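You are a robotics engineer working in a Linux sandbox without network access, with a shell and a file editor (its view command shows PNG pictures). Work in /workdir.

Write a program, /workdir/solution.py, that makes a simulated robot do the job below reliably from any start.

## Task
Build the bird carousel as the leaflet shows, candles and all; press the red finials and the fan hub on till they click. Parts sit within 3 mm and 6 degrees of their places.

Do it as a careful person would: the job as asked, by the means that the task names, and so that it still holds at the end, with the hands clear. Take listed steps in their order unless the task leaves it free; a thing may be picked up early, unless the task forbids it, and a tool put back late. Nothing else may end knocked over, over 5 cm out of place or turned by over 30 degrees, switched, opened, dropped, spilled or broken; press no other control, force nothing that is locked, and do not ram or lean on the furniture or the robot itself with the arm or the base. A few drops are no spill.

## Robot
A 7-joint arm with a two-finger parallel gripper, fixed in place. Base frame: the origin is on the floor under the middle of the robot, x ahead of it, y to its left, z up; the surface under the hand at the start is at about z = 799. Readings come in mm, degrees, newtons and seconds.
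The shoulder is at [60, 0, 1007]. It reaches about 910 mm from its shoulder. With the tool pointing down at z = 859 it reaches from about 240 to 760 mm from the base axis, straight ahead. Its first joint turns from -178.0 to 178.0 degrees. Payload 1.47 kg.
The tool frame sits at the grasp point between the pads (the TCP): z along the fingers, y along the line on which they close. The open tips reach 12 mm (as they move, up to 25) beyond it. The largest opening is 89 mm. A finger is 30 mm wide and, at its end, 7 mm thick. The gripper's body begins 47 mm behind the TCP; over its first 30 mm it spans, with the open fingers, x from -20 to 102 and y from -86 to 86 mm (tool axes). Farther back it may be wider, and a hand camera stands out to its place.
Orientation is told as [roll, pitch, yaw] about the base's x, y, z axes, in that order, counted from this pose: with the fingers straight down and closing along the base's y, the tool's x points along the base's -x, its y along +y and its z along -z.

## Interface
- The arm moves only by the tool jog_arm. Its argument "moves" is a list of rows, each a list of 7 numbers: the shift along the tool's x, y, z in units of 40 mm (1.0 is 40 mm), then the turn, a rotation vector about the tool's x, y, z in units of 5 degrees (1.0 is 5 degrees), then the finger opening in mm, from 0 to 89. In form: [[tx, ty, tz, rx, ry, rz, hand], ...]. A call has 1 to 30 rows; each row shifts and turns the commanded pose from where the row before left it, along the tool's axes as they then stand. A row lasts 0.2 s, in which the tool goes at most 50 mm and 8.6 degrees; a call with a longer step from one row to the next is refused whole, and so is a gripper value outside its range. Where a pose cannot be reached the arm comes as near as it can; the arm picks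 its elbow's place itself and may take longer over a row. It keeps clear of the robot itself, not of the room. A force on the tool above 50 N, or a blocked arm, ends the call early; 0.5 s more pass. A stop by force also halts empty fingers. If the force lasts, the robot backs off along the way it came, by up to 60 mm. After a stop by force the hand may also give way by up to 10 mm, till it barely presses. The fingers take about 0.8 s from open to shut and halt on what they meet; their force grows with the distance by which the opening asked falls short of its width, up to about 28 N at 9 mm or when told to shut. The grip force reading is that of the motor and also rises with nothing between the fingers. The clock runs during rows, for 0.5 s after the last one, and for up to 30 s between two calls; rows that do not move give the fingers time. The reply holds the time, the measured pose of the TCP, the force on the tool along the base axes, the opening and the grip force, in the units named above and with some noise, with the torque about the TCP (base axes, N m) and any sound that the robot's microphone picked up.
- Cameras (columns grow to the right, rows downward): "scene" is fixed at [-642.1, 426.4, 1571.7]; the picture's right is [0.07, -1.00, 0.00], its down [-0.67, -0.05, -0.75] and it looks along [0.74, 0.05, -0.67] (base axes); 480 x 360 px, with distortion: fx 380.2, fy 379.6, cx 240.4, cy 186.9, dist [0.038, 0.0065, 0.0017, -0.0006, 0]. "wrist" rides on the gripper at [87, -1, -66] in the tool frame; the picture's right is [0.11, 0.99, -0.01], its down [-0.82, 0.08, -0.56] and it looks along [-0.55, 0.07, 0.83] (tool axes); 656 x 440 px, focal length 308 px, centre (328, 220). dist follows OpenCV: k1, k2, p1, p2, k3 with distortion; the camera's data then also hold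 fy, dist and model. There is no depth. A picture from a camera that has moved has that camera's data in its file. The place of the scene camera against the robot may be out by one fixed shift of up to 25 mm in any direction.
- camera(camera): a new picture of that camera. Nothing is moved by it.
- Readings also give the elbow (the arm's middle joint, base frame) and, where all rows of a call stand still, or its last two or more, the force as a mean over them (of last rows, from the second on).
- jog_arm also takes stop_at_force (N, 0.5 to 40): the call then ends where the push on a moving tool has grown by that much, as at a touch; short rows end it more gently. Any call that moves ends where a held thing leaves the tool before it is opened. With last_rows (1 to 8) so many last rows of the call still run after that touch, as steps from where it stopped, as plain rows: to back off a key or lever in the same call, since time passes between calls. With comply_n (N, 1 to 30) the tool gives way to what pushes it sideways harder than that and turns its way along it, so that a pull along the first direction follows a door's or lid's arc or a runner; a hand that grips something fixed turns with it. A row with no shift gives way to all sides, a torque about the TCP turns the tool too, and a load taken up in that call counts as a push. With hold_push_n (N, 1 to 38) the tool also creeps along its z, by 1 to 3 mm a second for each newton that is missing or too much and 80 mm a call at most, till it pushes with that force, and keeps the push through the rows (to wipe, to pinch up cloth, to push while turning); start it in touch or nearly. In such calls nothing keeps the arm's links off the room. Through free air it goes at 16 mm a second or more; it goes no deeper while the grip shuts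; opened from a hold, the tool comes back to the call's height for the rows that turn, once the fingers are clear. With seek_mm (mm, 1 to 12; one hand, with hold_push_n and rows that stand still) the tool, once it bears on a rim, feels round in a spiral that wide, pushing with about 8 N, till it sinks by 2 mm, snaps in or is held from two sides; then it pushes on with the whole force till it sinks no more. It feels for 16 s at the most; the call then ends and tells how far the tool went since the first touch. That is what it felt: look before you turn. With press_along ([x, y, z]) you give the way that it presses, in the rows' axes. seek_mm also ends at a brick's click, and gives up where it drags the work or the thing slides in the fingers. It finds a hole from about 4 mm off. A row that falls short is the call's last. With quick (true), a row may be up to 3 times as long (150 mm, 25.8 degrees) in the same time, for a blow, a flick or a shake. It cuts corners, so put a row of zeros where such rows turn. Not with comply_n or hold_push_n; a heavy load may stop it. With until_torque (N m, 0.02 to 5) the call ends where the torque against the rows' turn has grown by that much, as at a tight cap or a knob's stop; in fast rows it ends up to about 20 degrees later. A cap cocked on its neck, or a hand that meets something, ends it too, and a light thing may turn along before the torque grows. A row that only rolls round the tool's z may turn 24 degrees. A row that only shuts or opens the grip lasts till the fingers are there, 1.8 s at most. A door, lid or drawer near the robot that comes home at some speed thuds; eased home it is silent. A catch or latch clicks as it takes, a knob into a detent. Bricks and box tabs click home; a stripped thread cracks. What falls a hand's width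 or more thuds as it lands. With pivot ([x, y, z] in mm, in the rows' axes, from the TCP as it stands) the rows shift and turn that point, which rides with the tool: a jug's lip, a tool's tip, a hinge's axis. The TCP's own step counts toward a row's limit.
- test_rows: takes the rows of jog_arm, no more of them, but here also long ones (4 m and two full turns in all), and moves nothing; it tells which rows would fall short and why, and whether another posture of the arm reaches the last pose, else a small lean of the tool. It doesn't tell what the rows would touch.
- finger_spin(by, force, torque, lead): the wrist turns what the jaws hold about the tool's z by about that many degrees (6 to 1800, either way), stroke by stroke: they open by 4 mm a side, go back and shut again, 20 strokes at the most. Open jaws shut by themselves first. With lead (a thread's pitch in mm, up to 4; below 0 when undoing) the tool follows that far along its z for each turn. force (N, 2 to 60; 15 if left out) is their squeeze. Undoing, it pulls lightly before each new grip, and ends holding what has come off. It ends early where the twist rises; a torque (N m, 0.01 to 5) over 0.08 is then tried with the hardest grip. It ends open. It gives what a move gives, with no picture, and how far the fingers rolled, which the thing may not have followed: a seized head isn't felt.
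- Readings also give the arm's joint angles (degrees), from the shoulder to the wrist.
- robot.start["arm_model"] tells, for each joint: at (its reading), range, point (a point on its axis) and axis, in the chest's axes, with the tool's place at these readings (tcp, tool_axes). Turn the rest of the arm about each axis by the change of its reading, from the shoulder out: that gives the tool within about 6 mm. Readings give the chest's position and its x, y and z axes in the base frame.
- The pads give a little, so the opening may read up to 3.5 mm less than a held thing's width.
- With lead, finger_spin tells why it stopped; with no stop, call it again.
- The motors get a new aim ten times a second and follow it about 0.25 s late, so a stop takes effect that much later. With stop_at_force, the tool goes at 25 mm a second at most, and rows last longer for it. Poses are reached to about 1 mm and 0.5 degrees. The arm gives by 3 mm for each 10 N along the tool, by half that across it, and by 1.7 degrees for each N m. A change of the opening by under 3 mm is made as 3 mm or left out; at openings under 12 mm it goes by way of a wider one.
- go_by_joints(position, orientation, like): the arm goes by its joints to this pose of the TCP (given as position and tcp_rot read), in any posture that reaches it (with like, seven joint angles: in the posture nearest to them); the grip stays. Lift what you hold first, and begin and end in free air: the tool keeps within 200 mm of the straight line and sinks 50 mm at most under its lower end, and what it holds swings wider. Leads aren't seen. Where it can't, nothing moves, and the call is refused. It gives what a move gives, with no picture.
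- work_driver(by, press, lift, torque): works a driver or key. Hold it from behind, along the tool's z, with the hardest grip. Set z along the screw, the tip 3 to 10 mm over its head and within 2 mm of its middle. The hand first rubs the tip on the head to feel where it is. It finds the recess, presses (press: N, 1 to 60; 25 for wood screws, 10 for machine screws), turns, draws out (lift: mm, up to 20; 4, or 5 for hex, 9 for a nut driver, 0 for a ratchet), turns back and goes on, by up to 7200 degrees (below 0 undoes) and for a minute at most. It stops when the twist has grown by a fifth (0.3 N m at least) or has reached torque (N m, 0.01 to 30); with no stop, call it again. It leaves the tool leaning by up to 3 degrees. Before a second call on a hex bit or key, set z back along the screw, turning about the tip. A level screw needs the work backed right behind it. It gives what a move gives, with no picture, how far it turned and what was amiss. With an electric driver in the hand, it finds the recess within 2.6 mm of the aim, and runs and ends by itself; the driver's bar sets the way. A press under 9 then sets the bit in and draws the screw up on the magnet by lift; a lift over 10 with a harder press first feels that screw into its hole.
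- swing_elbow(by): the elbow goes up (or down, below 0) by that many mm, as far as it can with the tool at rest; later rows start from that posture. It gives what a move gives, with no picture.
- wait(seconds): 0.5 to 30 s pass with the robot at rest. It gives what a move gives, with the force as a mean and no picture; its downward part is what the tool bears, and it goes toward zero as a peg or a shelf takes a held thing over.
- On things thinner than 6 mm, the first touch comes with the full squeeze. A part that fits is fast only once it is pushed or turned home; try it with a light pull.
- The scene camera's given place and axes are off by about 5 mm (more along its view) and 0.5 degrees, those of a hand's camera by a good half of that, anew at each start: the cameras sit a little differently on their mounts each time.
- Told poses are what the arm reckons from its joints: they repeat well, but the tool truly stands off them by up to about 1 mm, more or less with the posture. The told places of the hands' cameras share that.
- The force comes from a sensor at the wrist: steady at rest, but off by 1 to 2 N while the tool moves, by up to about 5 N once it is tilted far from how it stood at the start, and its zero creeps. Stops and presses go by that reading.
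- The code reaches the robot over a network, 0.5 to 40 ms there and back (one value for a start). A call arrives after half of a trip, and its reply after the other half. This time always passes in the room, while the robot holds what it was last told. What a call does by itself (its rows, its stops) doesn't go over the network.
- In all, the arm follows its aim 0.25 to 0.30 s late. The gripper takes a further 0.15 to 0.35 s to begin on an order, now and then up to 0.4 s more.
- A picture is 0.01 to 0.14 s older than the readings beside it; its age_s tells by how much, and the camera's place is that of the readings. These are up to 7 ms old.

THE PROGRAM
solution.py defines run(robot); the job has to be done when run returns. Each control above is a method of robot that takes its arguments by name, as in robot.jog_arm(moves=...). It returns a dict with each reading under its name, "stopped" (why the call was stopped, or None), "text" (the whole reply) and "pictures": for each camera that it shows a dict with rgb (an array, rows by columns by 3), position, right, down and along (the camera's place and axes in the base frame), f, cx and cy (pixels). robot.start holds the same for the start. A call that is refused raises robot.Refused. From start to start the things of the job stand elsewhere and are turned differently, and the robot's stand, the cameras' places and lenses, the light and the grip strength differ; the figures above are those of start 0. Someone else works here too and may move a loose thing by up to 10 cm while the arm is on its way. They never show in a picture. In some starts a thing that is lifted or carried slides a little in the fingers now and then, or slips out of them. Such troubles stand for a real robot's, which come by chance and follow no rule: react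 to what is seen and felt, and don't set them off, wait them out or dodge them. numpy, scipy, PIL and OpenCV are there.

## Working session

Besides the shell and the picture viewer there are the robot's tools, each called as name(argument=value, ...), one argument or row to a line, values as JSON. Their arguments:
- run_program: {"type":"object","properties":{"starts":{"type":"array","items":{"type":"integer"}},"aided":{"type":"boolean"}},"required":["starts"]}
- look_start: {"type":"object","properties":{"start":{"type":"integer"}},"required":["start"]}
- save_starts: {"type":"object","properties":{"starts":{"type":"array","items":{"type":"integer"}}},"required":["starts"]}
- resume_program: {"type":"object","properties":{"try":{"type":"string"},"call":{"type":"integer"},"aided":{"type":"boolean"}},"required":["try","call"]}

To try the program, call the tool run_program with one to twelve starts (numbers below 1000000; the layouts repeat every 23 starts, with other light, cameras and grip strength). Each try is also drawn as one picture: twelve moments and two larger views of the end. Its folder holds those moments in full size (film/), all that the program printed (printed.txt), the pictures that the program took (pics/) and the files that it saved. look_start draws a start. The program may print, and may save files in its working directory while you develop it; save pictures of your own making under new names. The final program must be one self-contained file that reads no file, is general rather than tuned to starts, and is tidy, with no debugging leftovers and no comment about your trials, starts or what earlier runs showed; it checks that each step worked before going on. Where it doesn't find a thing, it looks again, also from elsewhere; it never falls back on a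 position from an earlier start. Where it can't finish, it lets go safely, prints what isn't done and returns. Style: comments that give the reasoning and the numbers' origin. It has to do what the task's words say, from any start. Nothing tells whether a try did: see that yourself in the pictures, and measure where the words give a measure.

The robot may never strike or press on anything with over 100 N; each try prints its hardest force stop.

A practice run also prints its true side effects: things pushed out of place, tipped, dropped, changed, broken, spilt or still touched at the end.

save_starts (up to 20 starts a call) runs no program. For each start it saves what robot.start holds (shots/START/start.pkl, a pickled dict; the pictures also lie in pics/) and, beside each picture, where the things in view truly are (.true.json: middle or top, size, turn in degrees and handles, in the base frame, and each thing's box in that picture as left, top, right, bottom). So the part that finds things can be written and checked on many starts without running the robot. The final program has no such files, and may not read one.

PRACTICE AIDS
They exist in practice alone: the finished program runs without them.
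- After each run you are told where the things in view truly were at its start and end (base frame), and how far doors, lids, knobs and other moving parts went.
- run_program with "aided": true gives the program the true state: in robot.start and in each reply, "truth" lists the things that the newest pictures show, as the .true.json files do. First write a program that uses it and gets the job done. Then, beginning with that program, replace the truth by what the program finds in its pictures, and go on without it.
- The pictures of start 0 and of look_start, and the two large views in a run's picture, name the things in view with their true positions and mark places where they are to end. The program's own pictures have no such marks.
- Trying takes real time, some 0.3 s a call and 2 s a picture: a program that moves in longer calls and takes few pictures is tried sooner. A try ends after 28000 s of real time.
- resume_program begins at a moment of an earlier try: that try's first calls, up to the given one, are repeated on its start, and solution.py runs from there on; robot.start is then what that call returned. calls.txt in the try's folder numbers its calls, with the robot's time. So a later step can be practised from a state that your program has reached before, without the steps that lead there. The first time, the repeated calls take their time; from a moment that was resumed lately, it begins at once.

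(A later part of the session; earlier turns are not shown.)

```bash
cd /workdir && cat src/h_job.py
```

```text
# ---------------------------------------------------------------------------------------------
# The job
# ---------------------------------------------------------------------------------------------

# For each kind: what it goes on, its places there, and how far it slides from the first touch to home.
BRIDGE_SEAT = SOCKET_TOP - PILLAR_FOOT + PILLAR_SHOULDER
SEATS = {
    'turntable': ('base', [shift(PLATE_TOP * Z)], SOCKET_TOP - PLATE_TOP),
    'bird': ('turntable', [shift(at + DISC_TOP * Z) @ turn(Z, bearing(at) + 90) for at in PINS], PIN_TOP - DISC_TOP),
    'candle': ('base', [shift(at + PLATE_TOP * Z) for at in CUPS], SOCKET_TOP - PLATE_TOP),
    'pillar': ('base', [shift(at + (SOCKET_TOP - PILLAR_FOOT) * Z) for at in SOCKETS], PILLAR_FOOT),
    'bridge': ('base', [shift(BRIDGE_SEAT * Z)], PLATE_TOP + SPINDLE_TOP - BRIDGE_SEAT),
    'finial': ('bridge', [shift(at + BRIDGE_TOP * Z) for at in SOCKETS], PILLAR_TOP - PILLAR_SHOULDER - BRIDGE_TOP),
    'hub': ('turntable', [shift(COLLAR_TOP * Z)], SPINDLE_TOP - COLLAR_TOP),
    'vane': ('hub', [turn(Z, 60 * k) @ shift((HUB_HOLE, 0, HUB_TOP)) for k in range(6)], VANE_PEG)}
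CLICKING = ('finial', 'hub')
STOOD_IN = ('bird', 'candle', 'vane')      # nothing holds these down, and they can be set right at any time
PATIENCE = 24           # steps without a part more in place; finding a dropped part and turning it over takes about 8
# Where to try for a hole that is not where it was seen: rings a peg's play apart.
FEELING = [0 * X] * 2 + [heading(a) for a in range(0, 360, 60)] + [2 * heading(a) for a in range(0, 360, 36)]


def rocks_over(part):
    """Whether it is a bird lying on its beak or a vane on its blade's edge; rocked over, both are easier to pinch."""
    up = part.pose[2, :3]
    return part.kind == 'bird' and up[0] < -0.1 or part.kind == 'vane' and up[1] < -0.94


class Job(Bench):
    # ----- Choosing

    def seats(self, part, exact=True):
        """The places in the carousel that are still free for a part, in every turn that will do."""
        kind = part.kind
        on, seats, _ = SEATS[kind]
        taken = [body.pose[:3, 3] for body in self.besides(part) if body.kind == kind]
        places = []
        for parent, seat, yaw in itertools.product(self.built, seats, SAME_TO_HOLD.get(kind, ROUND)):
            seat = pose(seat[:3, :3], seat[:3, 3] * self.scale) @ turn(Z, yaw)
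            if parent.kind == on and all(norm((parent.pose @ seat)[:3, 3] - point) > 8 for point in taken):
                # Turntable and hub spin freely, but if the hand can, they go on as the leaflet draws them.
                unlike = exact and yaw % {'turntable': 180, 'hub': 60}.get(kind, 1) > 0
                places.append(Place(parent.pose @ seat, 5 * unlike, (parent, seat)))
        return places

    def entry(self, kind):
        return SEATS[kind][2] * self.scale

    def free_spot(self, part):
        """The place on the table with the most room for a leaning hand."""
        foot = self.on_table(self.kinematics.shoulder)
        spots = foot + lattice(600, 20)
        spots = spots[(self.inland(spots) > 90) & np.any([view.shows(spots) for view in self.overview], 0)]
        points = self.planner(part).room.points[::5]
        return max(spots, key=lambda spot: np.min(norm((points - spot)[:, :2]) - 0.6 * (points[:, 2] - self.table))
                   - abs(norm(spot - foot) - 470) / 8)

    def lay_bys(self, part):
        return self.ways_to_lay(part, tuple(self.free_spot(part)))

    @functools.cache
    def ways_to_lay(self, part, spot):
        """Poses at a spot to let go of a part in; each costs as much as going on from how it will then lie."""
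        alike = SAME_TO_HOLD.get(part.kind, ROUND)
        downs = np.array([apply(turn(Z, yaw) @ turn(Y, tilt), Z) for tilt in range(2, 180, 8)
                          for yaw in np.arange(0, 1 if alike is ROUND else 360 / len(alike), 8 / heading(tilt)[1])])
        ends, falls = part.shape.topple(downs)
        rests = np.argmax(angle(ends[:, None], ends) < 22, 1)

        @functools.cache
        def onward(rest, yaw):
            T = set_down(part.shape, turn(Z, yaw) @ inv(frame(-ends[rest], (1, 2, 3))), spot)
            plan = self.plan_from(part, T, self.seats(part, False))
            return T, min(plan.cost, 20) if plan else 20 + angle(ends[rest], -Z) / 6

        places = []
        for (down, rest, fall), yaw in itertools.product(zip(downs, rests, falls), range(0, 360, 45)):
            # The fingers jog it as they open and it may swing on past a shallow rest, so it is judged by
            # the worst that some degrees either way can do; the more of them, the longer this has gone on.
            margin = min(20 + self.idle, 10 + 2 * angle(down, ends[rest]))
            near = (angle(downs, down) < margin) | (angle(downs, ends[rest]) < 12)
            cost = fall / 2 + max(onward(other, yaw)[1] for other in set(rests[near]))
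            T = set_down(part.shape, onward(rest, yaw)[0] @ swing(down, ends[rest]), spot)
            places += [Place(T @ turn(Z, same), cost) for same in alike]
        least = min(place.cost for place in places)
        return [Place(place.pose, place.cost - least) for place in places]

    def plan_from(self, part, T, goals):
        starts = [Place(T @ turn(Z, yaw)) for yaw in SAME_TO_HOLD.get(part.kind, ROUND)]
        # A bird that has to go back under the bridge may leave room only for a pinch from beak to tail.
        grasps = grasps_for(part.kind, part.shape, goals[0].seat is None or part.kind == 'bird' and not self.to_do('bridge'))
        return self.planner(part).plan(grasps, starts, goals, self.entry(part.kind) + 35)

    def can_take(self, part, T):
        return self.plan_from(part, T, [Place(T)]) is not None

    def plan(self, part):
        """A plan to bring the part to its place or, if it lies too awkwardly for that, to turn it over."""
        plan = self.plan_from(part, part.pose, self.seats(part, False))
        # A round bird at the very edge of the pads could pop out; turned first, it can mostly be held better.
        poor = plan is None or (part.kind == 'bird' and plan.grasp.cost > 2.2 and not self.idle)
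        if poor and self.can_take(part, part.pose):
            plan = self.plan_from(part, part.pose, self.lay_bys(part)) or plan
        return plan

    def choose(self, kind):
        """The part of a kind to take next and its plan, which is None if no part can be got at."""
        def covered(part):
            points = part.points
            others = np.vstack([body.points for body in self.besides(part) if body.kind in PARTS])
            distance, k = cKDTree(points[:, :2]).query(others[:, :2])
            return np.any((distance < 1) & (others[:, 2] > points[k, 2]))

        # What lies askew has few grasps, so it goes first, while the carousel still has the most room.
        options = []
        for part in sorted(self.loose(kind), key=lambda body: (covered(body), round(body.pose[2, 2], 1))):
            if kind in ('vane', 'pillar', 'finial') and part.pose[2, 2] < 0.995:
                # From high up, a vane on its back can pass for one the right way up, a pillar's top
                # for its foot, and a finial on its shoulder for one on its side.
                part = self.look_afresh(part, 30)
            plan = self.plan(part)
            if plan:
                options.append((plan.cost, (part, plan)))
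                if plan.cost < 3 or part.pose[2, 2] < 0.995:
                    break
        return cheapest(options) if options else (part, None)

    # ----- Handling

    def come_near(self, visit, stop):
        """Go to one of a visit's stops, looking on the way. If that fails, the visit stays shunned."""
        self.shunned.append(visit.stops[0])
        views = self.come_to(visit.stops[stop], visit.joints[stop])
        self.shunned.pop()
        return views

    def reach_for(self, part, plan):
        """Lay the open fingers round a part. Returns the plan, made anew if from close by it lies otherwise, and the tool pose."""
        arm = self.arm
        for _ in range(3):
            arm.opening, on_part = plan.take.opening, inv(part.pose) @ plan.take.stops[0]
            views = self.come_near(plan.take, 1)
            self.confirm(part, views)
            tool = part.pose @ on_part
            if part.kind == 'turntable':
                self.find_pins(part, views)
            print('reach spare %.2f' % self.room(part).spare(tool, arm.opening))  #DBG
            if self.room(part).spare(tool, arm.opening) > -0.3:     # the arm's give takes up a graze of 1 mm
                arm.jog(tool, step=5, stop_at_force=6)
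                return plan, tool
            plan = self.plan(part)
            if plan is None:
                break
        raise Trouble(f'a {part.kind} lies more awkwardly than it seemed')

    def take(self, part, plan, tool):
        arm, visit = self.arm, plan.take
        self.shunned.append(tool)
        if apart(arm.tool, tool)[0] > 3:
            raise Trouble(f'the hand met something on its way to a {part.kind}')
        arm.grip(plan.grasp.width - 16)         # the full squeeze comes at 9 mm under the width
        print('took', part.kind, 'gap', arm.gap, 'width %.1f' % plan.grasp.width, 'off', (inv(tool) @ arm.tool)[:3, 3])  #DBG
        # A vane's stem gets up to 6.5 mm narrower as it rolls.
        if not -(7.5 if part.kind == 'vane' else 2.5) < arm.gap - plan.grasp.width < 2.5 or arm.gap < 3:
            arm.grip(visit.opening)
            raise Trouble(f'the fingers did not close on a {part.kind} as they should')
        self.shunned.pop()
        # Closing, the pads centre the part between them, but do not move it along them.
        self.held, self.taken_at = part, visit
        self.hold = self.first_hold = shift((inv(arm.tool) @ tool)[:3, 3] * (1, 0, 1)) @ inv(tool) @ part.pose
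        arm.move(shift(LIFT * Z) @ arm.aim, step=8)
        if self.refit_held(self.look()) < 0.25:
            arm.jog(tool, step=5, stop_at_force=3)
            self.let_go(visit.opening)
            self.look_afresh(part, 60)
            raise Trouble(f'a {part.kind} did not sit in the fingers as it should')
        self.carry_inland()

    def let_go(self, opening):
        arm, part = self.arm, self.held
        part.pose, self.held = arm.tool @ self.hold, None
        arm.grip(max(opening, arm.gap + 4))
        arm.move(arm.aim @ shift(-BACK_OFF * Z), step=10)

    def visit_with_held(self, places, rise):
        """Where nothing else will do, as between two vanes, the fingers may graze something as they open."""
        planner, on_part = self.planner(), inv(self.hold)
        return planner.to_give(on_part, self.arm.gap, places, rise) or planner.to_give(on_part, self.arm.gap - 4, places, rise)

    def set_aside(self):
        """Put the held part down on free table, or else where it came from, and see how it has come to rest."""
        arm, part = self.arm, self.held
        visit = self.visit_with_held(self.lay_bys(part), LIFT) or self.taken_at
        self.shunned.append(visit.stops[0])
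        self.travel(visit.stops[2], visit.joints[2])
        if visit.place.cost < 15:       # a mere makeshift stays shunned, so that the next one is another
            self.shunned.pop()
        if not arm.jog(shift(8 * Z) @ visit.stops[0], step=5, stop_at_force=4):
            arm.jog(visit.stops[0], step=1.2, stop_at_force=2)
        self.let_go(visit.opening)
        self.look_afresh(part, 60)

    def visit_to_push(self, part, way):
        """Where to set the shut fingertips down behind a part, to push it along `way`; None without room."""
        planner, lane = self.planner(part), frame(Z, way, self.on_table(part.middle))
        x, y, z = apply(inv(lane), part.points).T
        rear = x[(np.abs(y) < 4) & (z > 4)].min(initial=0)
        places = [Place(lane @ shift((rear - back, side, 2 + abs(lean) / 8)) @ turn(Z, yaw) @ turn(X, lean),
                        back / 4 + abs(side) / 2)
                  for back, side, yaw, lean in itertools.product((12, 16, 20), (0, -4, 4, -7, 7), range(0, 360, 90),
                                                                 range(-30, 31, 15))]
        # The hand needs room all along its way, so the things round it are smeared the other way.
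        smeared = [planner.room.points - t * way for t in (0, 0.4, 0.8, 1.2)]
        planner.room = Room(np.vstack(smeared + [part.points]), self.table)
        return planner.visit(planner.options(frame(-Z, X, tip_reach(0) * Z), 0, places), [0], LIFT)

    def push_clear(self, part):
        """Push a part away from what it lies too close to, but not towards the table's edge."""
        arm, others, points = self.arm, cKDTree(self.room(part).points), part.points[::4]

        def inland(way):
            return self.inland(points + way).min()

        def crowding(way):
            return sum(np.mean(1 / (others.query(points + t * way)[0] + 2) ** 2) for t in (0.15, 0.4, 0.7, 1))

        ways = [length * heading(a) for length in (20, 40) for a in ROUND]
        ways = sorted((way for way in ways if inland(way) > min(20, inland(0))), key=crowding)
        # If the hand has no room for any of the good ways, even a nudge along or against something is a change.
        for way in sorted(ways[:16], key=lambda way: not self.can_take(part, shift(way) @ part.pose)) + ways[16:]:
            visit = self.visit_to_push(part, way)
            if visit:
                arm.opening = 0
                self.confirm(part, self.come_near(visit, 2))
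                self.shunned.append(visit.stops[0])     # a second push should be another one
                arm.jog(visit.stops[0], step=4, stop_at_force=3)
                print('shove down', (arm.tool - visit.stops[0])[:3, 3], way)  #DBG
                if apart(arm.tool, visit.stops[0])[0] < 3:
                    arm.jog(shift(way + 5 * unit(way)) @ arm.aim, step=3, stop_at_force=5)
                print('shove end', (arm.tool - visit.stops[0])[:3, 3], arm.force)  #DBG
                arm.move(shift(-3 * unit(way)) @ arm.aim, shift(LIFT * Z - 3 * unit(way)) @ arm.aim, step=8)
                self.stale = crowding(way) > crowding(0 * way) / 2      # that may have pushed other things along
                self.look_afresh(part, 70)
                return
        self.stale = True
        raise Trouble(f'the hand cannot get at a {part.kind}')

    def short_of(self, goal):
        """How far the held part still is above a pose. One that has slipped may have dropped right in."""
        return -np.inf if self.slipped() else (self.arm.tool @ self.hold - goal)[2, 3]

    def lower(self, aim, entry, force, enough):
        """Feel the held part into its hole; it begins to enter `entry` mm above the pose that aim() sees."""
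        arm, goal = self.arm, aim([])
        for attempt, offset in enumerate(FEELING):
            arm.line_up(shift(offset) @ goal @ shift((entry + 3) * Z) @ inv(self.hold),
                        apply(self.hold, self.held.shape.low[2] * Z))
            tip = lambda: apply(arm.tool @ self.hold, self.held.shape.low[2] * Z) - apply(goal, self.held.shape.low[2] * Z)  #DBG
            e0 = tip()  #DBG
            arm.jog(shift(-(entry + 2 + force / 3) * Z) @ arm.aim, step=1.2, stop_at_force=force)
            print('lower', self.held.kind, attempt, offset[:2], 'before', e0, 'after', tip(), 'entry %.1f' % entry)  #DBG
            if self.short_of(goal) < enough:
                return goal
            arm.move(shift(round(entry + 3 - self.short_of(goal)) * Z) @ arm.aim)
            if attempt % 7 == 0:
                view = self.look()
                self.refit_held(view)
                goal = aim([view])
        raise Trouble(f'a {self.held.kind} did not find its hole')

    def slipped(self):
        return self.held is not None and self.arm.gap < self.arm.opening + 3

    def give(self):
        """Put the held part into a free place of its kind. Returns False if this grasp does not allow it."""
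        arm, part = self.arm, self.held
        entry = self.entry(part.kind)
        for _ in range(4):
            visit = self.visit_with_held(self.seats(part), entry + 35)
            if visit is None:
                return False
            parent, seat = visit.place.seat
            views = self.come_near(visit, 2)
            self.refit_held(views[-1])
            self.refit_carousel(views)

            def aim(more):
                self.confirm(parent, views + more)
                return parent.pose @ seat

            if max(apart(aim([]) @ inv(self.hold), visit.stops[0])) < 5:
                break
        if part.kind == 'bridge':
            for body in self.all_of('turntable') + self.all_of('pillar'):
                self.refit(body, views)
            tops = [apply(body.pose, PILLAR_TOP * self.scale * Z) for body in self.all_of('pillar')]  #DBG
            tip = apply(self.all_of('turntable')[0].pose, (SPINDLE_TOP - 6) * self.scale * Z)
            goal = parent.pose @ seat
            print('bridge', tip - goal[:3, 3], np.mean(tops, 0) - goal[:3, 3], wrap(bearing(tops[0] - tops[1]) - bearing(goal[:3, 0]), 180), norm(tops[0] - tops[1]) / self.scale)  #DBG
            self.lower(lambda more: shift((tip - goal[:3, 3]) * (1, 1, 0) + 24 * self.scale * Z) @ goal, entry - 24 * self.scale, 3, 2)
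            entry = 20 * self.scale
        clicks = arm.clicks
        goal = self.lower(aim, entry, 3 if part.kind in ('bird', 'vane') else 7, entry - 3.5)
        if part.kind in CLICKING:
            # The pads hold about 16 N. A tighter fit slides in them and is pressed from above afterwards,
            # for a finger that slid down onto the bridge's end would lever the far pillar out.
            arm.push(25, lambda: arm.clicks > clicks or self.short_of(goal) < -0.5)
        else:
            arm.push(12, lambda: self.short_of(goal) < 1.2)
            if self.short_of(goal) > 6.5 * self.scale:      # a pillar that is upside down stops 8 mm short
                raise Trouble(f'a {part.kind} did not go all the way in')
        print('short', self.short_of(goal))  #DBG
        self.let_go(visit.opening)
        part.pose, part.parent, part.seat, part.fast = goal, parent, seat, part.kind in CLICKING and arm.clicks > clicks
        self.built.append(part)
        self.check_seated(part)
        return True

    def seated(self, part):
        """Whether a part is believed to be within the task's 3 mm and 6 degrees, with a margin for the camera.

        A peg that is home holds its part within 3.5 degrees, which is closer than a lean can be seen;
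        only a bird can turn farther, on its round pin.
        """
        off = inv(part.parent.pose @ part.seat) @ part.pose
        proud = part.kind in CLICKING and not part.fast     # it may stand high till it is pressed
        print('seated', part.kind, off[:3, 3], np.degrees(rotvec(off)))  #DBG
        return (norm(off[:3, 3] * (1, 1, not proud)) < 2.5 and angle(off[:3, 2], Z) < 8
                and (part.kind != 'bird' or abs(bearing(off[:3, 0])) < 4.5))

    def check_seated(self, part):
        """See that a part is in its place, from here or else from other sides; if not, it counts as loose again."""
        views, facing = [self.look()], bearing(part.middle - self.kinematics.shoulder)
        if part.kind in ('bird', 'vane'):       # these show little from behind the hand, and best from above
            views += self.look_at(part.middle, 220, leans=(20,))
        for side in (-90, 90, 0, None):
            self.refit_carousel(views)
            self.refit(part.parent, views)
            seen = self.refit(part, views)
            if seen and self.seated(part):
                return
            if side is not None:
                views += self.look_at(part.middle, 240, facing + side + np.array([-30, 0, 30]), (-20, 0))
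        if not part.fast:       # pulling at a part that has clicked would lift all that it is fixed to
            self.built.remove(part)
            part.parent = None
            if not seen:
                self.stale = True
                self.lose(part)
        raise Trouble(f'a {part.kind} did not stay in its place')

    def touch(self, part, spot, yaws, confirm, run_up=14 * Z):
        """Come down on a spot (a pose) with the shut fingertips, till they meet the part. Returns whether there was room."""
        arm, tips, before = self.arm, frame(-Z, X, tip_reach(0) * Z), part.middle
        visit = self.planner(part).to_give(tips, 0, [Place(spot @ turn(Z, yaw)) for yaw in yaws], LIFT)
        if visit is None:
            return False
        arm.opening = 0
        confirm(self.come_near(visit, 2))
        if norm(part.middle - before) > 5:
            raise Trouble(f'a {part.kind} is not where it was')
        tool = shift(part.middle - before) @ visit.stops[0]
        arm.move(shift(run_up) @ tool)
        arm.jog(shift(-5 * unit(run_up)) @ tool, step=1.5, stop_at_force=3)
        print('press touch', (arm.tool - tool)[:3, 3])  #DBG
        return True

    def rock(self, part):
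        """Rock a part over into the next way of lying, by pressing on its high end. Returns whether there was room."""
        if part.kind == 'bird':
            high = apply(part.pose, TAIL * self.scale)
            spot, run_up = frame(Z, part.pose[:3, 2], self.on_table(high) + 11 * self.scale * Z), 14 * Z
        else:       # the fingertips follow the blade's upper edge round its lower one
            high, low = apply(part.pose, BLADE_EDGES * self.scale)
            across = heading(bearing(high - low))
            spot = frame(Z, across, low + norm(high - low) * across + 12 * Z)
            run_up = 1.3 * (high - spot[:3, 3])
        if not self.touch(part, spot, (0, 180), lambda views: self.confirm(part, views), run_up):
            return False
        self.arm.move(shift(15 * Z) @ self.arm.aim, step=2)
        self.look_afresh(part, 30 if part.kind == 'bird' else 60)
        return True

    def press(self, part):
        """Press a part home with the shut fingertips, till it clicks; push fits take up to 35 N."""
        arm, clicks = self.arm, self.arm.clicks
        if not self.touch(part, part.pose @ shift(part.shape.high[2] * Z), ROUND, self.refit_carousel):
            raise Trouble(f'there is no room to press a {part.kind}')
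        part.fast = arm.push(40, lambda: arm.clicks > clicks)
        arm.move(shift(LIFT * Z) @ arm.aim)
        self.check_seated(part)

    # ----- The whole job

    def to_do(self, kind):
        return PARTS[kind] - sum(body.kind == kind and body.fast == (kind in CLICKING) for body in self.built)

    def advance(self, kind):
        """Do the next thing that is needed for a kind, from whatever state the last one has left."""
        if self.slipped():
            part, self.held = self.held, None
            part.pose, self.stale = self.arm.tool @ self.hold, True
            self.lose(part)
        self.back_away()
        unpressed = [body for body in self.built if body.kind in CLICKING and not body.fast]
        if self.base is None:
            self.survey()
        elif self.held:
            self.set_aside()
        elif self.stale:
            self.survey_again()
        elif unpressed:
            self.press(unpressed[0])
        elif self.missing(kind):
            self.hunt(kind)
        else:
            part, plan = self.choose(kind)
            if rocks_over(part) and not (plan and plan.give.place.seat) and self.rock(part):
                return
            if plan:
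                plan, tool = self.reach_for(part, plan)
                self.take(part, plan, tool)
                if plan.give.place.seat:
                    self.give()
            elif self.idle:
                self.push_clear(part)
            else:
                self.stale = True       # a nook between parts that are gone by now may have passed for clutter

    def inspect(self):
        """Look at the carousel from all round. Parts that are merely stood in may have been jogged."""
        views = self.look_round_carousel()
        self.refit_carousel(views)
        doubted = [part for part in self.built[1:] if not (self.refit(part, views) and self.seated(part))]
        print('INSPECT', [part.kind for part in doubted])  #DBG
        for part in doubted:
            if part.kind in STOOD_IN:
                self.check_seated(part)
            else:
                print(f'A {part.kind} was put in its place, but can no longer be seen to be there.')

    def build(self):
        """Work through the leaflet's steps in their order, for as long as that makes headway."""
        least, step = np.inf, None
        while self.idle < PATIENCE:
            left = [kind for kind in PARTS for _ in range(self.to_do(kind))]
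            after_mishap = len(left) < least and self.idle > 1      # a dropped part may have jogged others
            least, self.idle = min(least, len(left)), 0 if len(left) < least else self.idle + 1
            try:
                if after_mishap or step in STOOD_IN and step not in left:
                    self.inspect()
                if not left:
                    return
                step = left[0]
                self.advance(step)
            except (Trouble, self.arm.robot.Refused) as trouble:
                print(f'Looking again: {trouble}.')

    def finish(self):
        """Put down whatever is still held, lift the hand clear, and tell what is not done."""
        arm = self.arm

        def put_down_here():
            if self.held and not self.slipped():
                arm.jog(shift((self.table - arm.tool[2, 3]) * Z) @ arm.tool, step=5, stop_at_force=3)
                self.let_go(arm.gap + 8)

        def lift_clear():
            arm.move(self.planner().raised(arm.tool, arm.joints, self.table + ALOFT)[0])

        holding = self.held is not None and not self.slipped()
        for step in [self.back_away] + [self.set_aside] * holding + [put_down_here, lift_clear]:
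            try:
                step()
            except (Trouble, self.arm.robot.Refused) as trouble:
                print(f'While clearing up: {trouble}.')
        left = [f'{self.to_do(kind)} of {count} {kind}' for kind, count in PARTS.items() if self.to_do(kind)]
        print(f'Not in place: {", ".join(left)}.' if left else 'The carousel is built.')


def run(robot):
    job = Job(robot)
    try:
        job.build()
    finally:
        job.finish()
```

```bash
cd /workdir && sed 's/  */ /g; s/\[ /[/g' runs/046_start58/log.txt | awk -F'[][ ]' '$2>=165' | grep -E "PLAN|search|took" | cut -c1-125 | head -60
```

```text
[165 331s] PLAN none 5.0s
[165 331s] PLAN 0.0s ASIDE grasp [1.02 0. 38.68] z[0. 0. -1.] yaw 180.0 w 17.2 costs 0.0 0.0 0.0 lean 1 1 open 18 [-0. 7. 0. 
[165 331s] PLAN 1.9s ASIDE grasp [1.02 0. 38.68] z[0. 0. -1.] yaw 180.0 w 17.2 costs 0.0 0.0 0.0 lean 1 2 open 18 [-0. 7. 0. 
[176 378s] took bird gap 17.2 width 17.2 off [1.04 -0.17 0.52]
[200 412s] search bird r60 1.4s ['0.77 [500. 1. 814.] t0']
[200 412s] PLAN none 5.4s
[200 412s] PLAN 0.0s ASIDE grasp [1.02 0. 38.68] z[0. 0. -1.] yaw 180.0 w 17.2 costs 0.0 0.0 0.0 lean 0 0 open 18 [0. 6. 0. 1
[200 412s] PLAN 1.7s ASIDE grasp [1.02 0. 38.68] z[0. 0. -1.] yaw 180.0 w 17.2 costs 0.0 0.0 0.0 lean 0 2 open 18 [0. 6. 0. 1
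[208 455s] took bird gap 17.2 width 17.2 off [-0.03 0.01 -0.09]
[232 489s] search bird r60 1.4s ['0.79 [500. -0. 814.] t0']
[232 489s] PLAN none 4.5s
[232 489s] PLAN 0.0s ASIDE grasp [1.02 0. 38.68] z[0. 0. -1.] yaw 180.0 w 17.2 costs 0.0 0.0 0.0 lean 0 0 open 18 [-0. 6. 0. 
[232 489s] PLAN 1.8s ASIDE grasp [1.02 0. 38.68] z[0. 0. -1.] yaw 180.0 w 17.2 costs 0.0 0.0 0.0 lean 0 2 open 18 [-0. 6. 0. 
[240 530s] took bird gap 17.2 width 17.2 off [0.33 -0.02 0.69]
[264 560s] search bird r60 1.4s ['0.77 [500. -1. 814.] t0']
[264 560s] PLAN none 5.3s
[264 560s] PLAN 0.0s ASIDE grasp [1.02 0. 38.68] z[0. 0. -1.] yaw 180.0 w 17.2 costs 0.0 0.0 0.0 lean 0 0 open 18 [-0. 6. 0. 
[264 560s] PLAN 1.7s ASIDE grasp [1.02 0. 38.68] z[0. 0. -1.] yaw 180.0 w 17.2 costs 0.0 0.0 0.0 lean 0 2 open 18 [-0. 6. 0. 
[272 603s] took bird gap 17.2 width 17.2 off [0.26 0.3 0.69]
[296 634s] search bird r60 1.7s ['0.78 [500. -1. 814.] t0']
[296 634s] PLAN none 4.9s
[296 634s] PLAN 0.0s ASIDE grasp [1.02 0. 38.68] z[0. 0. -1.] yaw 180.0 w 17.2 costs 0.0 0.0 0.0 lean 0 0 open 18 [-0. 6. 0. 
[296 634s] PLAN 1.7s ASIDE grasp [1.02 0. 38.68] z[0. 0. -1.] yaw 180.0 w 17.2 costs 0.0 0.0 0.0 lean 0 2 open 18 [-0. 6. 0. 
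[304 675s] took bird gap 17.2 width 17.2 off [0.19 0.42 0.22]
[328 705s] search bird r60 1.3s ['0.79 [500. -1. 814.] t0']
[328 705s] PLAN none 4.3s
[328 705s] PLAN 0.0s ASIDE grasp [1.02 0. 38.68] z[0. 0. -1.] yaw 180.0 w 17.2 costs 0.0 0.0 0.0 lean 0 0 open 18 [-0. 6. 0. 
[328 705s] PLAN 1.6s ASIDE grasp [1.02 0. 38.68] z[0. 0. -1.] yaw 180.0 w 17.2 costs 0.0 0.0 0.0 lean 0 2 open 18 [-0. 6. 0. 
[336 746s] took bird gap 17.2 width 17.2 off [0.11 -0.09 0.04]
[360 776s] search bird r60 1.3s ['0.75 [500. -1. 814.] t0']
[360 776s] PLAN none 4.3s
[360 776s] PLAN 0.0s ASIDE grasp [1.02 0. 38.68] z[0. 0. -1.] yaw 180.0 w 17.2 costs 0.0 0.0 0.0 lean 0 0 open 18 [-0. 6. 0. 
[360 776s] PLAN 1.7s ASIDE grasp [1.02 0. 38.68] z[0. 0. -1.] yaw 180.0 w 17.2 costs 0.0 0.0 0.0 lean 0 2 open 18 [-0. 6. 0. 
[368 817s] took bird gap 17.2 width 17.2 off [-0.53 0.03 -0.63]
[392 849s] search bird r60 1.8s ['0.75 [500. -0. 814.] t0']
[392 849s] PLAN none 5.4s
[392 849s] PLAN 0.0s ASIDE grasp [1.02 0. 38.68] z[0. 0. -1.] yaw 180.0 w 17.2 costs 0.0 0.0 0.0 lean 0 0 open 18 [-0. 6. 0. 
[392 849s] PLAN 1.8s ASIDE grasp [1.02 0. 38.68] z[0. 0. -1.] yaw 180.0 w 17.2 costs 0.0 0.0 0.0 lean 0 2 open 18 [-0. 6. 0. 
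[400 890s] took bird gap 17.2 width 17.2 off [-0.52 0.98 0.44]
[424 918s] search bird r60 1.0s ['0.78 [500. -1. 814.] t0']
[424 918s] PLAN none 5.3s
[424 918s] PLAN 0.0s ASIDE grasp [1.02 0. 38.68] z[0. 0. -1.] yaw 180.0 w 17.2 costs 0.0 0.0 0.0 lean 0 0 open 18 [-0. 6. 0. 
[424 918s] PLAN 1.5s ASIDE grasp [1.02 0. 38.68] z[0. 0. -1.] yaw 180.0 w 17.2 costs 0.0 0.0 0.0 lean 0 2 open 18 [-0. 6. 0. 
[432 960s] took bird gap 17.2 width 17.2 off [-0.04 0.43 0.43]
[456 990s] search bird r60 1.3s ['0.76 [499. -1. 814.] t0']
[456 990s] PLAN none 4.9s
[456 990s] PLAN 0.0s ASIDE grasp [1.02 0. 38.68] z[0. 0. -1.] yaw 180.0 w 17.2 costs 0.0 0.0 0.0 lean 0 0 open 18 [-0. 6. 0. 
[456 990s] PLAN 1.5s ASIDE grasp [1.02 0. 38.68] z[0. 0. -1.] yaw 180.0 w 17.2 costs 0.0 0.0 0.0 lean 0 2 open 18 [-0. 6. 0. 
[464 1030s] took bird gap 17.2 width 17.2 off [-0.22 0.73 0.56]
[488 1061s] search bird r60 1.8s ['0.74 [499. -1. 814.] t1']
[488 1061s] PLAN none 5.1s
[488 1061s] PLAN 0.0s ASIDE grasp [1.02 0. 38.68] z[0. 0. -1.] yaw 180.0 w 17.2 costs 0.0 0.0 0.0 lean 1 1 open 18 [-0. 6. 0.
[488 1061s] PLAN 1.7s ASIDE grasp [1.02 0. 38.68] z[0. 0. -1.] yaw 180.0 w 17.2 costs 0.0 0.0 0.0 lean 1 2 open 18 [-0. 6. 0.
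[496 1102s] took bird gap 17.2 width 17.2 off [-0.11 0.47 -0.08]
[520 1135s] search bird r60 1.4s ['0.75 [499. 2. 814.] t0']
[520 1135s] PLAN none 5.1s
[520 1135s] PLAN 0.0s ASIDE grasp [1.02 0. 38.68] z[0. 0. -1.] yaw 180.0 w 17.2 costs 0.0 0.0 0.0 lean 0 0 open 18 [0. 6. 0. 
[520 1135s] PLAN 1.7s ASIDE grasp [1.02 0. 38.68] z[0. 0. -1.] yaw 180.0 w 17.2 costs 0.0 0.0 0.0 lean 0 2 open 18 [0. 6. 0. 
[528 1176s] took bird gap 17.2 width 17.2 off [-0.31 -0.38 0.55]
[552 1207s] search bird r60 1.3s ['0.78 [500. 0. 813.] t1']
```

```bash
cd /workdir && cat src/f_plan.py; cat dev/thaw.py; cat dev/hooks.py | head -120
```

```text
# ---------------------------------------------------------------------------------------------
# Planning: which grasp, and which way, leave the hand enough room
# ---------------------------------------------------------------------------------------------

Pinch = collections.namedtuple('Pinch', 'point axis width depth cost roll', defaults=(0, 0))
Grasp = collections.namedtuple('Grasp', 'pose settled width cost')      # the tool on the part, before and after closing
Place = collections.namedtuple('Place', 'pose cost seat', defaults=(0, None))       # a pose for the part
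Visit = collections.namedtuple('Visit', 'cost place opening stops joints')  # stops: there, behind it, above it
Plan = collections.namedtuple('Plan', 'cost grasp take give')

# Where a part may be pinched; depth is how far the tips should reach past the point. A vane's stem
# may also be pinched askew: the pads roll it onto its nearer flats, or hold it across its diagonal.
PINCHES = {
    'turntable': [Pinch(146.5 * Z, Y, 5.9, 6), Pinch(115 * Z, Y, 5.9, 10, 1), Pinch(74 * Z, Y, 14.8, 10, 0.5)],
    'bird': [Pinch(BREAST, Y, 16.8, 9)],
    'candle': [Pinch(42 * Z, Y, 12.8, 12)],
    'pillar': [Pinch(98 * Z, Y, 15.8, 18), Pinch(75 * Z, Y, 15.8, 12, 0.5)],
    'bridge': [Pinch(x * X + 8 * Z, Y, 22, 6, x / 12) for x in (0, 24, 38)],
    'finial': [Pinch(12.5 * Z, Y, 18.6, 7)],
    'hub': [Pinch(11 * Z, Y, 48, 8)],
    'vane': [Pinch(STEM + 3.85 * Z, Y, 9.7, 8), Pinch(3 * X + 10 * Z, Y, 9.7, 8, 3)]
    + [Pinch(STEM + x * X, Z, 12.3, 4, 0.5) for x in (6.5, 8.5, 10.5)]
    + [Pinch(STEM + x * X, apply(turn(X, roll), Y), stem_width(roll), 5, 3 + 2 * (x < 0), settled - roll)
       for roll, settled, x in ((-20, 0, 0), (18, 0, 0), (35, 0, 0), (35, 0, -12), (52, 52, 1), (70, 90, 8))]}
# Further pinches, good only for turning a part over: beak to tail, by the foot, top to underside, by the peg.
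# A fallen bird lies with its tail on the table, so there the pinch is askew, to keep both fingers level.
TURNING_PINCHES = {
    'bird': [Pinch(0.6 * X + 31 * Z, unit((43, 0, 8)), 43.8, 6, 1)]
    + [Pinch(1.6 * side * Y + 31.3 * Z, unit((43, 9 * side, 8)), 43.6, 5.5, 2) for side in (-1, 1)]
    + [Pinch(5 * Z, heading(a), 15.8, 6, 4) for a in range(0, 180, 45)],
    'bridge': [Pinch(5.5 * Z + y * Y, Z, 11, 6, 1) for y in (-7, 7)],
    'vane': [Pinch(-10 * Z, X, 5.6, 6)]}
# The turns about its z that leave a part the same to the fingers.
ROUND = range(0, 360, 15)
SAME_TO_HOLD = {'bird': (0,), 'bridge': (0, 180), 'vane': (0,)}

# Clearances at which the hand's boxes (plate, rib, knuckle, links, camera, housing, housing, wrist)
# and a carried part are comfortable. The farther from the tips, the less exactly they are known.
COMFORT = np.array([3.5, 4, 7, 9, 12, 14, 20, 25, 12])
TOO_TIGHT = 0.2         # share of those clearances below which a pose is ruled out
BACK_OFF = 65           # the hand looks at a part from this far behind the grasp
LIFT = 45               # clears the pegs of the rack and the board three times over


@functools.cache
def grasps_for(kind, shape, turning):
    """Every way of laying the pads over the pinch points that keeps the rest of the hand off the part."""
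    grasps, scale = [], shape.scale
    for point, axis, width, depth, cost, roll in PINCHES[kind] + TURNING_PINCHES.get(kind, []) * turning:
        # Less than 3 mm inside a pad's edge, a rounded part is squeezed out.
        for side, pitch, deep, along in itertools.product((1, -1), ROUND, {depth, (depth + 3) / 2, 3},
                                                          (0, -5, 5, -9, 9, -12, 12)):
            z = apply(turn(axis, pitch), unit(np.cross(axis, X if abs(axis[0]) < 0.1 else Y)))
            T = frame(z, np.cross(side * axis, z), point * scale) @ shift((along, 0, deep - tip_reach(width * scale)))
            if Room(shape.points, -np.inf).spare(T, width * scale + 1.2) > 0.1:
                blind = kind == 'vane' and T[0, 0] > 0      # the fingers hide the peg from the camera
                grasps.append(Grasp(T, about(point * scale, turn(X, roll)) @ T, width * scale,
                                    cost + 5.5 * (1 - deep / depth) ** 2 + abs(along / 8.5) ** 3 + 3 * blind))
    return grasps


def lean_cost(lean):
    """An upright hand is the most exact and has the most room; one that points upward is of no use here."""
    return np.where(lean < 93, (lean / 50) ** 2, np.inf)


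def squeeze(spare):
    """The cost of having only this share of the comfortable clearances."""
    return np.where(spare > TOO_TIGHT, 1.2 / np.clip(spare, TOO_TIGHT, 1.5) - 0.8, np.inf)


class Room:
    """The table and a cloud of points that the hand must keep clear of."""

    def __init__(self, points, table):
        self.points, self.table = points, table

    def near(self, point, radius):
        return Room(self.points[norm(self.points - point) < radius], self.table)

    def heights(self, tools, low, high):
        """How far each box in the tool frame stays above the table, for one tool pose or many."""
        up = tools[..., 2, :3].copy()
        up[..., 1] = -np.abs(up[..., 1])        # the boxes stand for whichever finger is lower
        return up @ (low + high).T / 2 - np.abs(up) @ (high - low).T / 2 + tools[..., 2, 3:] - self.table

    def spare(self, tool, opening, load=None):
        """The hand's least clearance as a share of what is comfortable; `load` is a box in the tool frame."""
        low, high = hand_boxes(opening, load)
        gaps = self.heights(tool, low, high)
        if gaps.min() > 0:
            x, y, z = np.float32(apply(inv(tool), self.points).T)
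            y = np.abs(y)       # the hand is the same on both sides

            def outside(a, b):
                return np.max([a[0] - x, x - b[0], a[1] - y, y - b[1], a[2] - z, z - b[2]], 0)

            close = outside(low.min(0), high.max(0)) < 45
            x, y, z = x[close], y[close], z[close]
            gaps = np.minimum(gaps, outside(low.T[..., None], high.T[..., None]).min(1, initial=np.inf))
        return np.min(gaps / COMFORT[:len(gaps)])

    def tightness(self, tools, opening):
        """A cost for the tightest of these poses; infinite if the hand would touch something."""
        least = 1.5
        for tool in tools:
            least = min(least, self.spare(tool, opening))
            if least < TOO_TIGHT:
                break
        return squeeze(least)

    def clears_arm(self, links):
        """Whether the forearm and the wrist (at most 55 mm from their centre lines) stay clear."""
        spine = np.vstack([*np.linspace(links[:, 3], links[:, 4], 8), links[:, 6]])
        high = self.points[self.points[:, 2] > spine[:, 2].min() - 70]
        return spine[:, 2].min() > self.table + 75 and not np.any(cKDTree(spine).query(high)[0] < 70)


class Planner:
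    """Weighs poses of the hand; `shunned` lists tool poses at which something has gone wrong."""

    def __init__(self, kinematics, room, shunned):
        self.kinematics, self.room, self.shunned = kinematics, room, shunned

    def options(self, on_part, width, places):
        """The cheapest few hundred (cost with the table's nearness, cost without, place, tool pose)."""
        tools = np.array([place.pose for place in places]) @ on_part
        costs = lean_cost(angle(tools[:, :3, 2], -Z)) + [place.cost for place in places]
        costs += 3 * tools[:, 2, 1] ** 2 * (places[0].seat is None)     # a loose part may tip on the lower finger
        for other in self.shunned:
            unlike = angle(tools[:, :3, 2], other[:3, 2]) + np.abs(wrap(angle(tools[:, :3, 1], other[:3, 1]), 180))
            costs += 6 * (norm((tools - other)[:, :3, 3]) < 30) * np.exp(-(unlike / 25) ** 2)
        least = costs + squeeze(np.min(self.room.heights(tools, *hand_boxes(width + 4)) / COMFORT[:-1], 1))
        return [(least[k], costs[k], places[k], tools[k]) for k in np.argsort(least)[:300] if least[k] < np.inf]

    def visit(self, options, openings, rise, limit=np.inf):
        """The best of the options, or None. The hand must be free both along its fingers and up by `rise`."""
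        ranked = []
        for least, cost, place, tool in options:
            if least >= limit:
                break
            if cost + self.room.tightness([tool], openings[0]) >= limit:
                continue
            room = self.room.near(apply(tool, -150 * Z), 300)
            way = [tool @ shift(-back * Z) for back in (0, 15, 35, BACK_OFF)]
            tight = room.tightness(way + [shift(up * Z) @ tool for up in (20, LIFT, rise)], openings[0])
            if cost + tight < limit:
                # Wider jaws forgive more, so take the widest that costs little room.
                opening = max(o for o in openings if o == openings[0] or room.tightness(way, o) < tight + 0.3)
                stops = [tool, way[-1], shift(rise * Z) @ tool]
                ranked.append(Visit(cost + tight + 0.3 * (opening == openings[0]), place, opening, stops, None))
        best = None
        for option in sorted(ranked, key=lambda visit: visit.cost):
            if option.cost >= limit:
                break
            strain, joints = self.kinematics.follow(option.stops)
            if option.cost + strain < limit and self.room.clears_arm(self.kinematics.forward(joints)[1]):
                best = option._replace(cost=option.cost + strain, joints=joints)
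                limit = best.cost - 0.2
        return best

    def to_give(self, on_part, width, places, rise, limit=np.inf):
        return self.visit(self.options(on_part, width, places), width + np.array([4, 8]), rise, limit)

    def plan(self, grasps, starts, goals, rise):
        """A good Plan for bringing a part from one of the starts to one of the goals, or None."""
        downs = np.array([-start.pose[2, :3] for start in starts])
        leans = angle(np.array([grasp.pose[:3, 2] for grasp in grasps])[:, None], downs).min(1)
        costs = lean_cost(leans) + [grasp.cost for grasp in grasps]
        best, limit = None, np.inf
        for least, grasp in sorted(zip(costs, grasps), key=lambda entry: entry[0]):
            if least >= limit:
                break
            takes = self.options(grasp.pose, grasp.width, starts)
            gives = takes and self.options(grasp.settled, grasp.width, goals)
            take = gives and self.visit(takes, grasp.width + np.array([5, 10, 18]), LIFT, limit - grasp.cost - gives[0][0])
            give = take and self.to_give(grasp.settled, grasp.width, goals, rise, limit - grasp.cost - take.cost)
            if give:
                best = Plan(grasp.cost + take.cost + give.cost, grasp, take, give)
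                # Only a clearly better plan is worth more search.
                limit = best.cost - 0.15 * (best.cost - give.place.cost) - 0.2
        return best

    def raised(self, tool, joints, level):
        """The pose above `tool` at the given height, drawn towards the robot if need be, and its joints."""
        inward = unit((self.kinematics.shoulder - tool[:3, 3]) * (1, 1, 0))
        up = max(level - tool[2, 3], 0)
        tools = [shift(up * (Z + pull * inward)) @ tool for pull in (0, 0.3, 0.6, 1, -0.5)]
        solved, reached = self.kinematics.solve(tools, joints)
        strain = np.where(reached, self.kinematics.strain(solved), np.inf) + np.arange(5)
        return (tools[strain.argmin()], solved[strain.argmin()]) if reached.any() else (tool, joints)

    def clear_ramp(self, foot, top, opening, load):
        """Whether the way up from a pose is clear, or at least no tighter than the pose itself."""
        load = load if norm((top - foot)[:2, 3]) > 1 else None      # straight up, a held part always comes free
        least = min(0.1, self.room.spare(foot, opening, load) - 0.1)
        shares = np.linspace(0, 1, 2 + int(apart(foot, top)[0] / 10))
        return all(self.room.spare(between(foot, top, t), opening, load) > least for t in shares)

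    def route(self, start, end, opening, load):
        """The lowest clear way between two (tool, joints), or None: straight up, across by the joints, straight down."""
        high = Room(self.room.points + 25 * Z, self.room.table + 25)
        for level in self.room.table + np.arange(100, 501, 40):
            (first, a), (last, b) = self.raised(*start, level), self.raised(*end, level)
            joints = np.linspace(a, b, 3 + int(np.max(np.abs(b - a) / (2, 2, 3, 2, 4, 4, 8))))
            tools, links, _ = self.kinematics.forward(joints)
            if (all(high.spare(tool, opening, load) > 1.2 for tool in tools) and self.room.clears_arm(links)
                    and self.clear_ramp(start[0], first, opening, load) and self.clear_ramp(end[0], last, opening, load)):
                # go_by_joints refuses a way that strays far from the straight line, so long arcs are split.
                sag = min(first[2, 3], last[2, 3]) - tools[:, 2, 3].min()
                pieces = 1 + int(max(np.abs(b - a)[:6].max() / 75, sag / 35))
                tools[-1] = last
                return first, [(tools[k], joints[k]) for k in np.array_split(np.arange(1, len(joints)), pieces)]
        return None
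exec(open('/workdir/dev/common.py').read())
cv2.setNumThreads(1)
def thaw(folder,n=None):
    folder='/workdir/runs/'+folder
    ns=sorted(int(g.split('snap')[-1][:-4]) for g in glob.glob(folder+'/snap*.pkl'))
    n=ns[0] if n is None else ns[-1] if n<0 else n
    f = pickle.load(open('%s/snap%d.pkl' % (folder, n), 'rb'))
    b = Job.__new__(Job); b.gone = []; b.stale = False; b.lean = b.idle = 0; b.taken_at = None; b.__dict__.update(f['d']); b.arm = Arm.__new__(Arm); b.arm.__dict__.update(f['arm'])
    b.kinematics = Kinematics.__new__(Kinematics); b.kinematics.__dict__.update(f['kin'])
    b.shapes = {k: Shape(v, b.scale) for k, v in SOLIDS.items()}; b.bodies = [Body(k, b.shapes[k], frame(T[:3, 2], T[:3, 0], T[:3, 3])) for k, T, _ in f['bodies']]
    for x, (_, _, p) in zip(b.bodies, f['bodies']): x.parent = None if p is None else b.bodies[p]
    for i, x in enumerate(b.bodies): x.seat = f['seats'][i] if 'seats' in f else x.parent and inv(x.parent.pose) @ x.pose
    b.built = [b.bodies[i] for i in f['built']]; b.base = b.built[0]; b.held = None if f['held'] is None else b.bodies[f['held']]
    ov = max(k for k in (int(g.split('overview')[-1][:-4]) for g in glob.glob(folder + '/overview*.pkl')) if k <= n)
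    b.overview = [View(*a, b.mount_error) for a in pickle.load(open('%s/overview%d.pkl' % (folder, ov), 'rb'))]
    return b
def plan_view(b,mid=None,radius=420,k=2,text=''):
    mid=np.array([350,300,0.]) if mid is None else mid
    c=Chart(b.overview,b.on_table(mid)+12*Z,radius); im=cv2.resize(bgr(c.lab),None,fx=k,fy=k)
    def dots(P,col):
        for p in c.project(P): cv2.circle(im,tuple(int((a+.5)*k) for a in p),0,col,-1)
    dots(b.clutter,(255,0,255))
    for x in b.bodies: dots(apply(x.pose,c.contour(x,None,1.0,False)[0]),(0,255,0))
    return label(im,text)
def run_views(run,b):
    """call number -> lazy View"""
    C=pickle.load(open('/workdir/runs/%s/calls.pkl'%run,'rb')); cams=[c[0] for c in C if c[1]=='camera']
    F=sorted(glob.glob('/workdir/runs/%s/pics/*wrist.png'%run),key=lambda f:int(f.split('/')[-1].split('_')[0]))[-len(cams):]
    def get(n):
        f=F[cams.index(n)]; p=json.load(open(f[:-4]+'.json')); p=p.get('camera',p) if isinstance(p.get('camera'),dict) else p; p['rgb']=cv2.imread(f)[...,::-1]
        gap=([89]+[c[3]['finger_gap'] for c in C if c[0]<n and 'finger_gap' in c[3]])[-1]
        return View(p,told_camera(p)@inv(b.arm.mount),gap,b.mount_error)
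    return cams,get


# ======================= DEV HOOKS =======================
import pickle as _pk, time as _time, traceback as _tb, builtins as _bi
np.set_printoptions(suppress=True, precision=2, linewidth=200)
cv2.setNumThreads(1)
_LOG = open('log.txt', 'w'); _T0 = _time.time(); _N = [0, 0.0]
def print(*a, **k): _bi.print('[%d %.0fs]' % tuple(_N), *a, file=_LOG, flush=True)
def _p(T): return '%s z%s yaw %.1f' % (T[:3, 3], T[:3, 2].round(3), bearing(T[:3, 0]))
class _Robot:
    def __init__(s, r): s.r = r; s.start = r.start; s.Refused = r.Refused; s.calls = []; s.truth = None
    def __getattr__(s, name):
        def f(**k):
            _N[0] += 1
            try: d = getattr(s.r, name)(**k)
            except s.r.Refused as e: print("REFUSED", name, e); s.calls.append((_N[0], "refused", k, {})); raise
            _N[1] = d.get('time', _N[1]); s.truth = d.get('truth', s.truth)
            s.calls.append((_N[0], name, k, {x: y for x, y in d.items() if x != 'pictures'}))
            extra = [l for l in d.get('text', '').split('\n') if l and l.split(':')[0] not in ('time', 'position', 'tcp_rot', 'ft_force', 'mean force', 'torque', 'finger_gap', 'finger_force', 'joint angles', 'elbow', 'chest position', 'chest axes', 'stops so far', "joints allow a turn about the tool's z of") and 'changed by as much' not in l]
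            if extra and name != 'camera': print('   TEXT', name, ' | '.join(extra)[:300])
            return d
        return f
def _state(b): return dict(scale=b.scale, err=b.mount_error, table=b.table, edge=b.edge, clutter=b.clutter, mount=b.arm.mount, bodies=[(x.kind, x.pose, x in b.built) for x in b.bodies])
_cal = calibrate
def calibrate(*a):
    r = _cal(*a); print('calibrate', len(a[2]), _p(r[0]), 'scale %.4f' % r[1], r[2][:3, 3], np.degrees(rotvec(r[2])), 'match %.2f' % r[3]); return r
def _bgr(lab): return np.clip(cv2.cvtColor(lab.astype(np.float32), cv2.COLOR_Lab2BGR) * 255, 0, 255).astype(np.uint8)
def _overlay(view, body, others, text, size=300):
    uv = view.project(apply(body.pose, view.contour(body, others)[0])); U = uv
    if len(uv) < 2: uv = np.array([[0, 0], [656, 440.]])
    c = (uv.min(0) + uv.max(0)) / 2; h = np.ptp(uv, axis=0).max() / 2 + 25; k = size / 2 / h
    M = -np.array([[k, 0, size / 2 - k * c[0]], [0, k, size / 2 - k * c[1]]]); M[:, 2] += size
    im = cv2.warpAffine(_bgr(view.lab), M, (size, size), flags=cv2.INTER_CUBIC)
    for p in U @ M[:, :2].T + M[:, 2]: cv2.circle(im, tuple(int(round(a * 16)) for a in p), 8, (0, 255, 0), -1, cv2.LINE_AA, 4)
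    cv2.putText(im, text, (3, 14), 0, 0.45, (0, 0, 0), 3); cv2.putText(im, text, (3, 14), 0, 0.45, (255, 255, 255), 1)
    return im
import sys as _sys
_fit = fit; _IMS = []
def fit(body, views, others, *a, **k):
    T, m = _fit(body, views, others, *a, **k)
    who = _sys._getframe(1).f_code.co_name
    if who in ('refit', 'match') or who == '<genexpr>' and _sys._getframe(2).f_code.co_name == 'refit' and (body.kind != 'bird' or m > 0.5):
        who = who.replace('<genexpr>', 'refit')
        D = T @ inv(body.pose); d = apply(D, body.middle) - body.middle; r = np.degrees(rotvec(D))
        if 'held' in who: d = d @ views[0].tool[:3, :3]; r = r @ views[0].tool[:3, :3]
        print('  ', who, body.kind, 'm %.2f' % m, 'd', d, 'r', r, '->', _p(T))
        for v in views[-2:]: _IMS.append((_N[0], body.kind, cv2.imencode('.jpg', _overlay(v, body.moved(T), others, '%d %s %s %.2f' % (_N[0], who, body.kind, m)))[1]))
    return T, m
_plan = Planner.plan
def _plan2(s, *a):
    t = _time.process_time(); r = _plan(s, *a)
    if _sys._getframe(2).f_code.co_name == 'onward': pass
    elif r: print('PLAN %.1fs' % (_time.process_time() - t), 'seat' if r.give.place.seat else 'ASIDE', 'grasp', _p(r.grasp.pose), 'w %.1f costs %.1f %.1f %.1f' % (r.grasp.width, r.grasp.cost, r.take.cost, r.give.cost), 'lean %.0f %.0f' % (angle(r.take.stops[0][:3, 2], -Z), angle(r.give.stops[0][:3, 2], -Z)), 'open %.0f' % (r.take.opening - r.grasp.width), r.take.joints[0].round(), r.give.joints[0].round())
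    else: print('PLAN none %.1fs' % (_time.process_time() - t))
    return r
Planner.plan = _plan2
_rh = Bench.refit_held; _HELD = []
def _rh2(b, v):
    h0, f0 = b.hold, b.first_hold; m = _rh(b, v); _HELD.append((_N[0], b.held.kind, f0, b.hold, b.arm.gap, m))
    D = b.hold @ inv(h0); c = apply(h0, b.held.shape.low[2] * Z)
    print('held', b.held.kind, 'm %.2f' % m, 'gap', b.arm.gap, 'foot', apply(D, c) - c, 'r', np.degrees(rotvec(D)), 'SLID' if f0 is not b.first_hold else '')
    _IMS.append((_N[0], 'held', cv2.imencode('.jpg', _overlay(View(*v._args, b.mount_error), v.in_front[-1], [], '%d held %.2f' % (_N[0], m)))[1])); return m
Bench.refit_held = _rh2
_search = search
def search(kind, *a, **k):
    t = _time.process_time(); r = _search(kind, *a, **k)
    print('search', kind, 'r%d' % a[3].radius, '%.1fs' % (_time.process_time() - t), ['%.2f %s t%.0f' % (s, b.middle.round(), angle(b.pose[:3, 2], Z)) for s, b in r]); return r
_T_init = Trouble.__init__
def _ti(s, *a): _T_init(s, *a); print('TROUBLE', *a)
Trouble.__init__ = _ti
def _freeze(b):
    ix = {id(x): i for i, x in enumerate(b.bodies)}
    d = {k: v for k, v in b.__dict__.items() if k not in ('arm', 'kinematics', 'shapes', 'bodies', 'built', 'base', 'held', 'overview', 'taken_at')}
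    return dict(d=d, arm={k: v for k, v in b.arm.__dict__.items() if k != 'robot'}, kin=b.kinematics.__dict__, n=list(_N),
                seats=[x.seat for x in b.bodies], fast=[x.fast for x in b.bodies], bodies=[(x.kind, x.pose, ix.get(id(x.parent))) for x in b.bodies], built=[ix[id(x)] for x in b.built], held=ix.get(id(b.held)))
_View_init = View.__init__
def _vi(s, *a): _View_init(s, *a); s._args = a[:3]
View.__init__ = _vi
_saved = [None]
def _snap(b):
    print('SNAP'); _pk.dump(_freeze(b), open('snap%d.pkl' % _N[0], 'wb'))
    if _saved[0] is not b.overview: _saved[0] = b.overview; _pk.dump([v._args for v in b.overview], open('overview%d.pkl' % _N[0], 'wb'))
_adv = Job.advance
def _adv2(b, kind):
    if b.base is not None: _snap(b)
    _adv(b, kind)
Job.advance = _adv2
def _thaw(folder, n, r):
    import glob
    f = _pk.load(open('%s/snap%d.pkl' % (folder, n), 'rb'))
    b = Job.__new__(Job); b.gone = []; b.stale = False; b.lean = b.idle = 0; b.taken_at = None; b.__dict__.update(f['d']); b.arm = Arm.__new__(Arm); b.arm.__dict__.update(f['arm']); b.arm.robot = r
    b.kinematics = Kinematics.__new__(Kinematics); b.kinematics.__dict__.update(f['kin']); _N[:] = f['n']
    b.shapes = {k: Shape(v, b.scale) for k, v in SOLIDS.items()}; b.bodies = [Body(k, b.shapes[k], frame(T[:3, 2], T[:3, 0], T[:3, 3])) for k, T, _ in f['bodies']]
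    for x, (_, _, p) in zip(b.bodies, f['bodies']): x.parent = None if p is None else b.bodies[p]
    for i, x in enumerate(b.bodies): x.seat = f['seats'][i] if 'seats' in f else x.parent and inv(x.parent.pose) @ x.pose
    for x, k in zip(b.bodies, f.get('fast', ())): x.fast = k
    b.built = [b.bodies[i] for i in f['built']]; b.base = b.built[0]; b.held = None if f['held'] is None else b.bodies[f['held']]
    ov = max(k for k in (int(g.split('overview')[-1][:-4]) for g in glob.glob(folder + '/overview*.pkl')) if k <= n)
    b.overview = [View(*a, b.mount_error) for a in _pk.load(open('%s/overview%d.pkl' % (folder, ov), 'rb'))]
    return b
```

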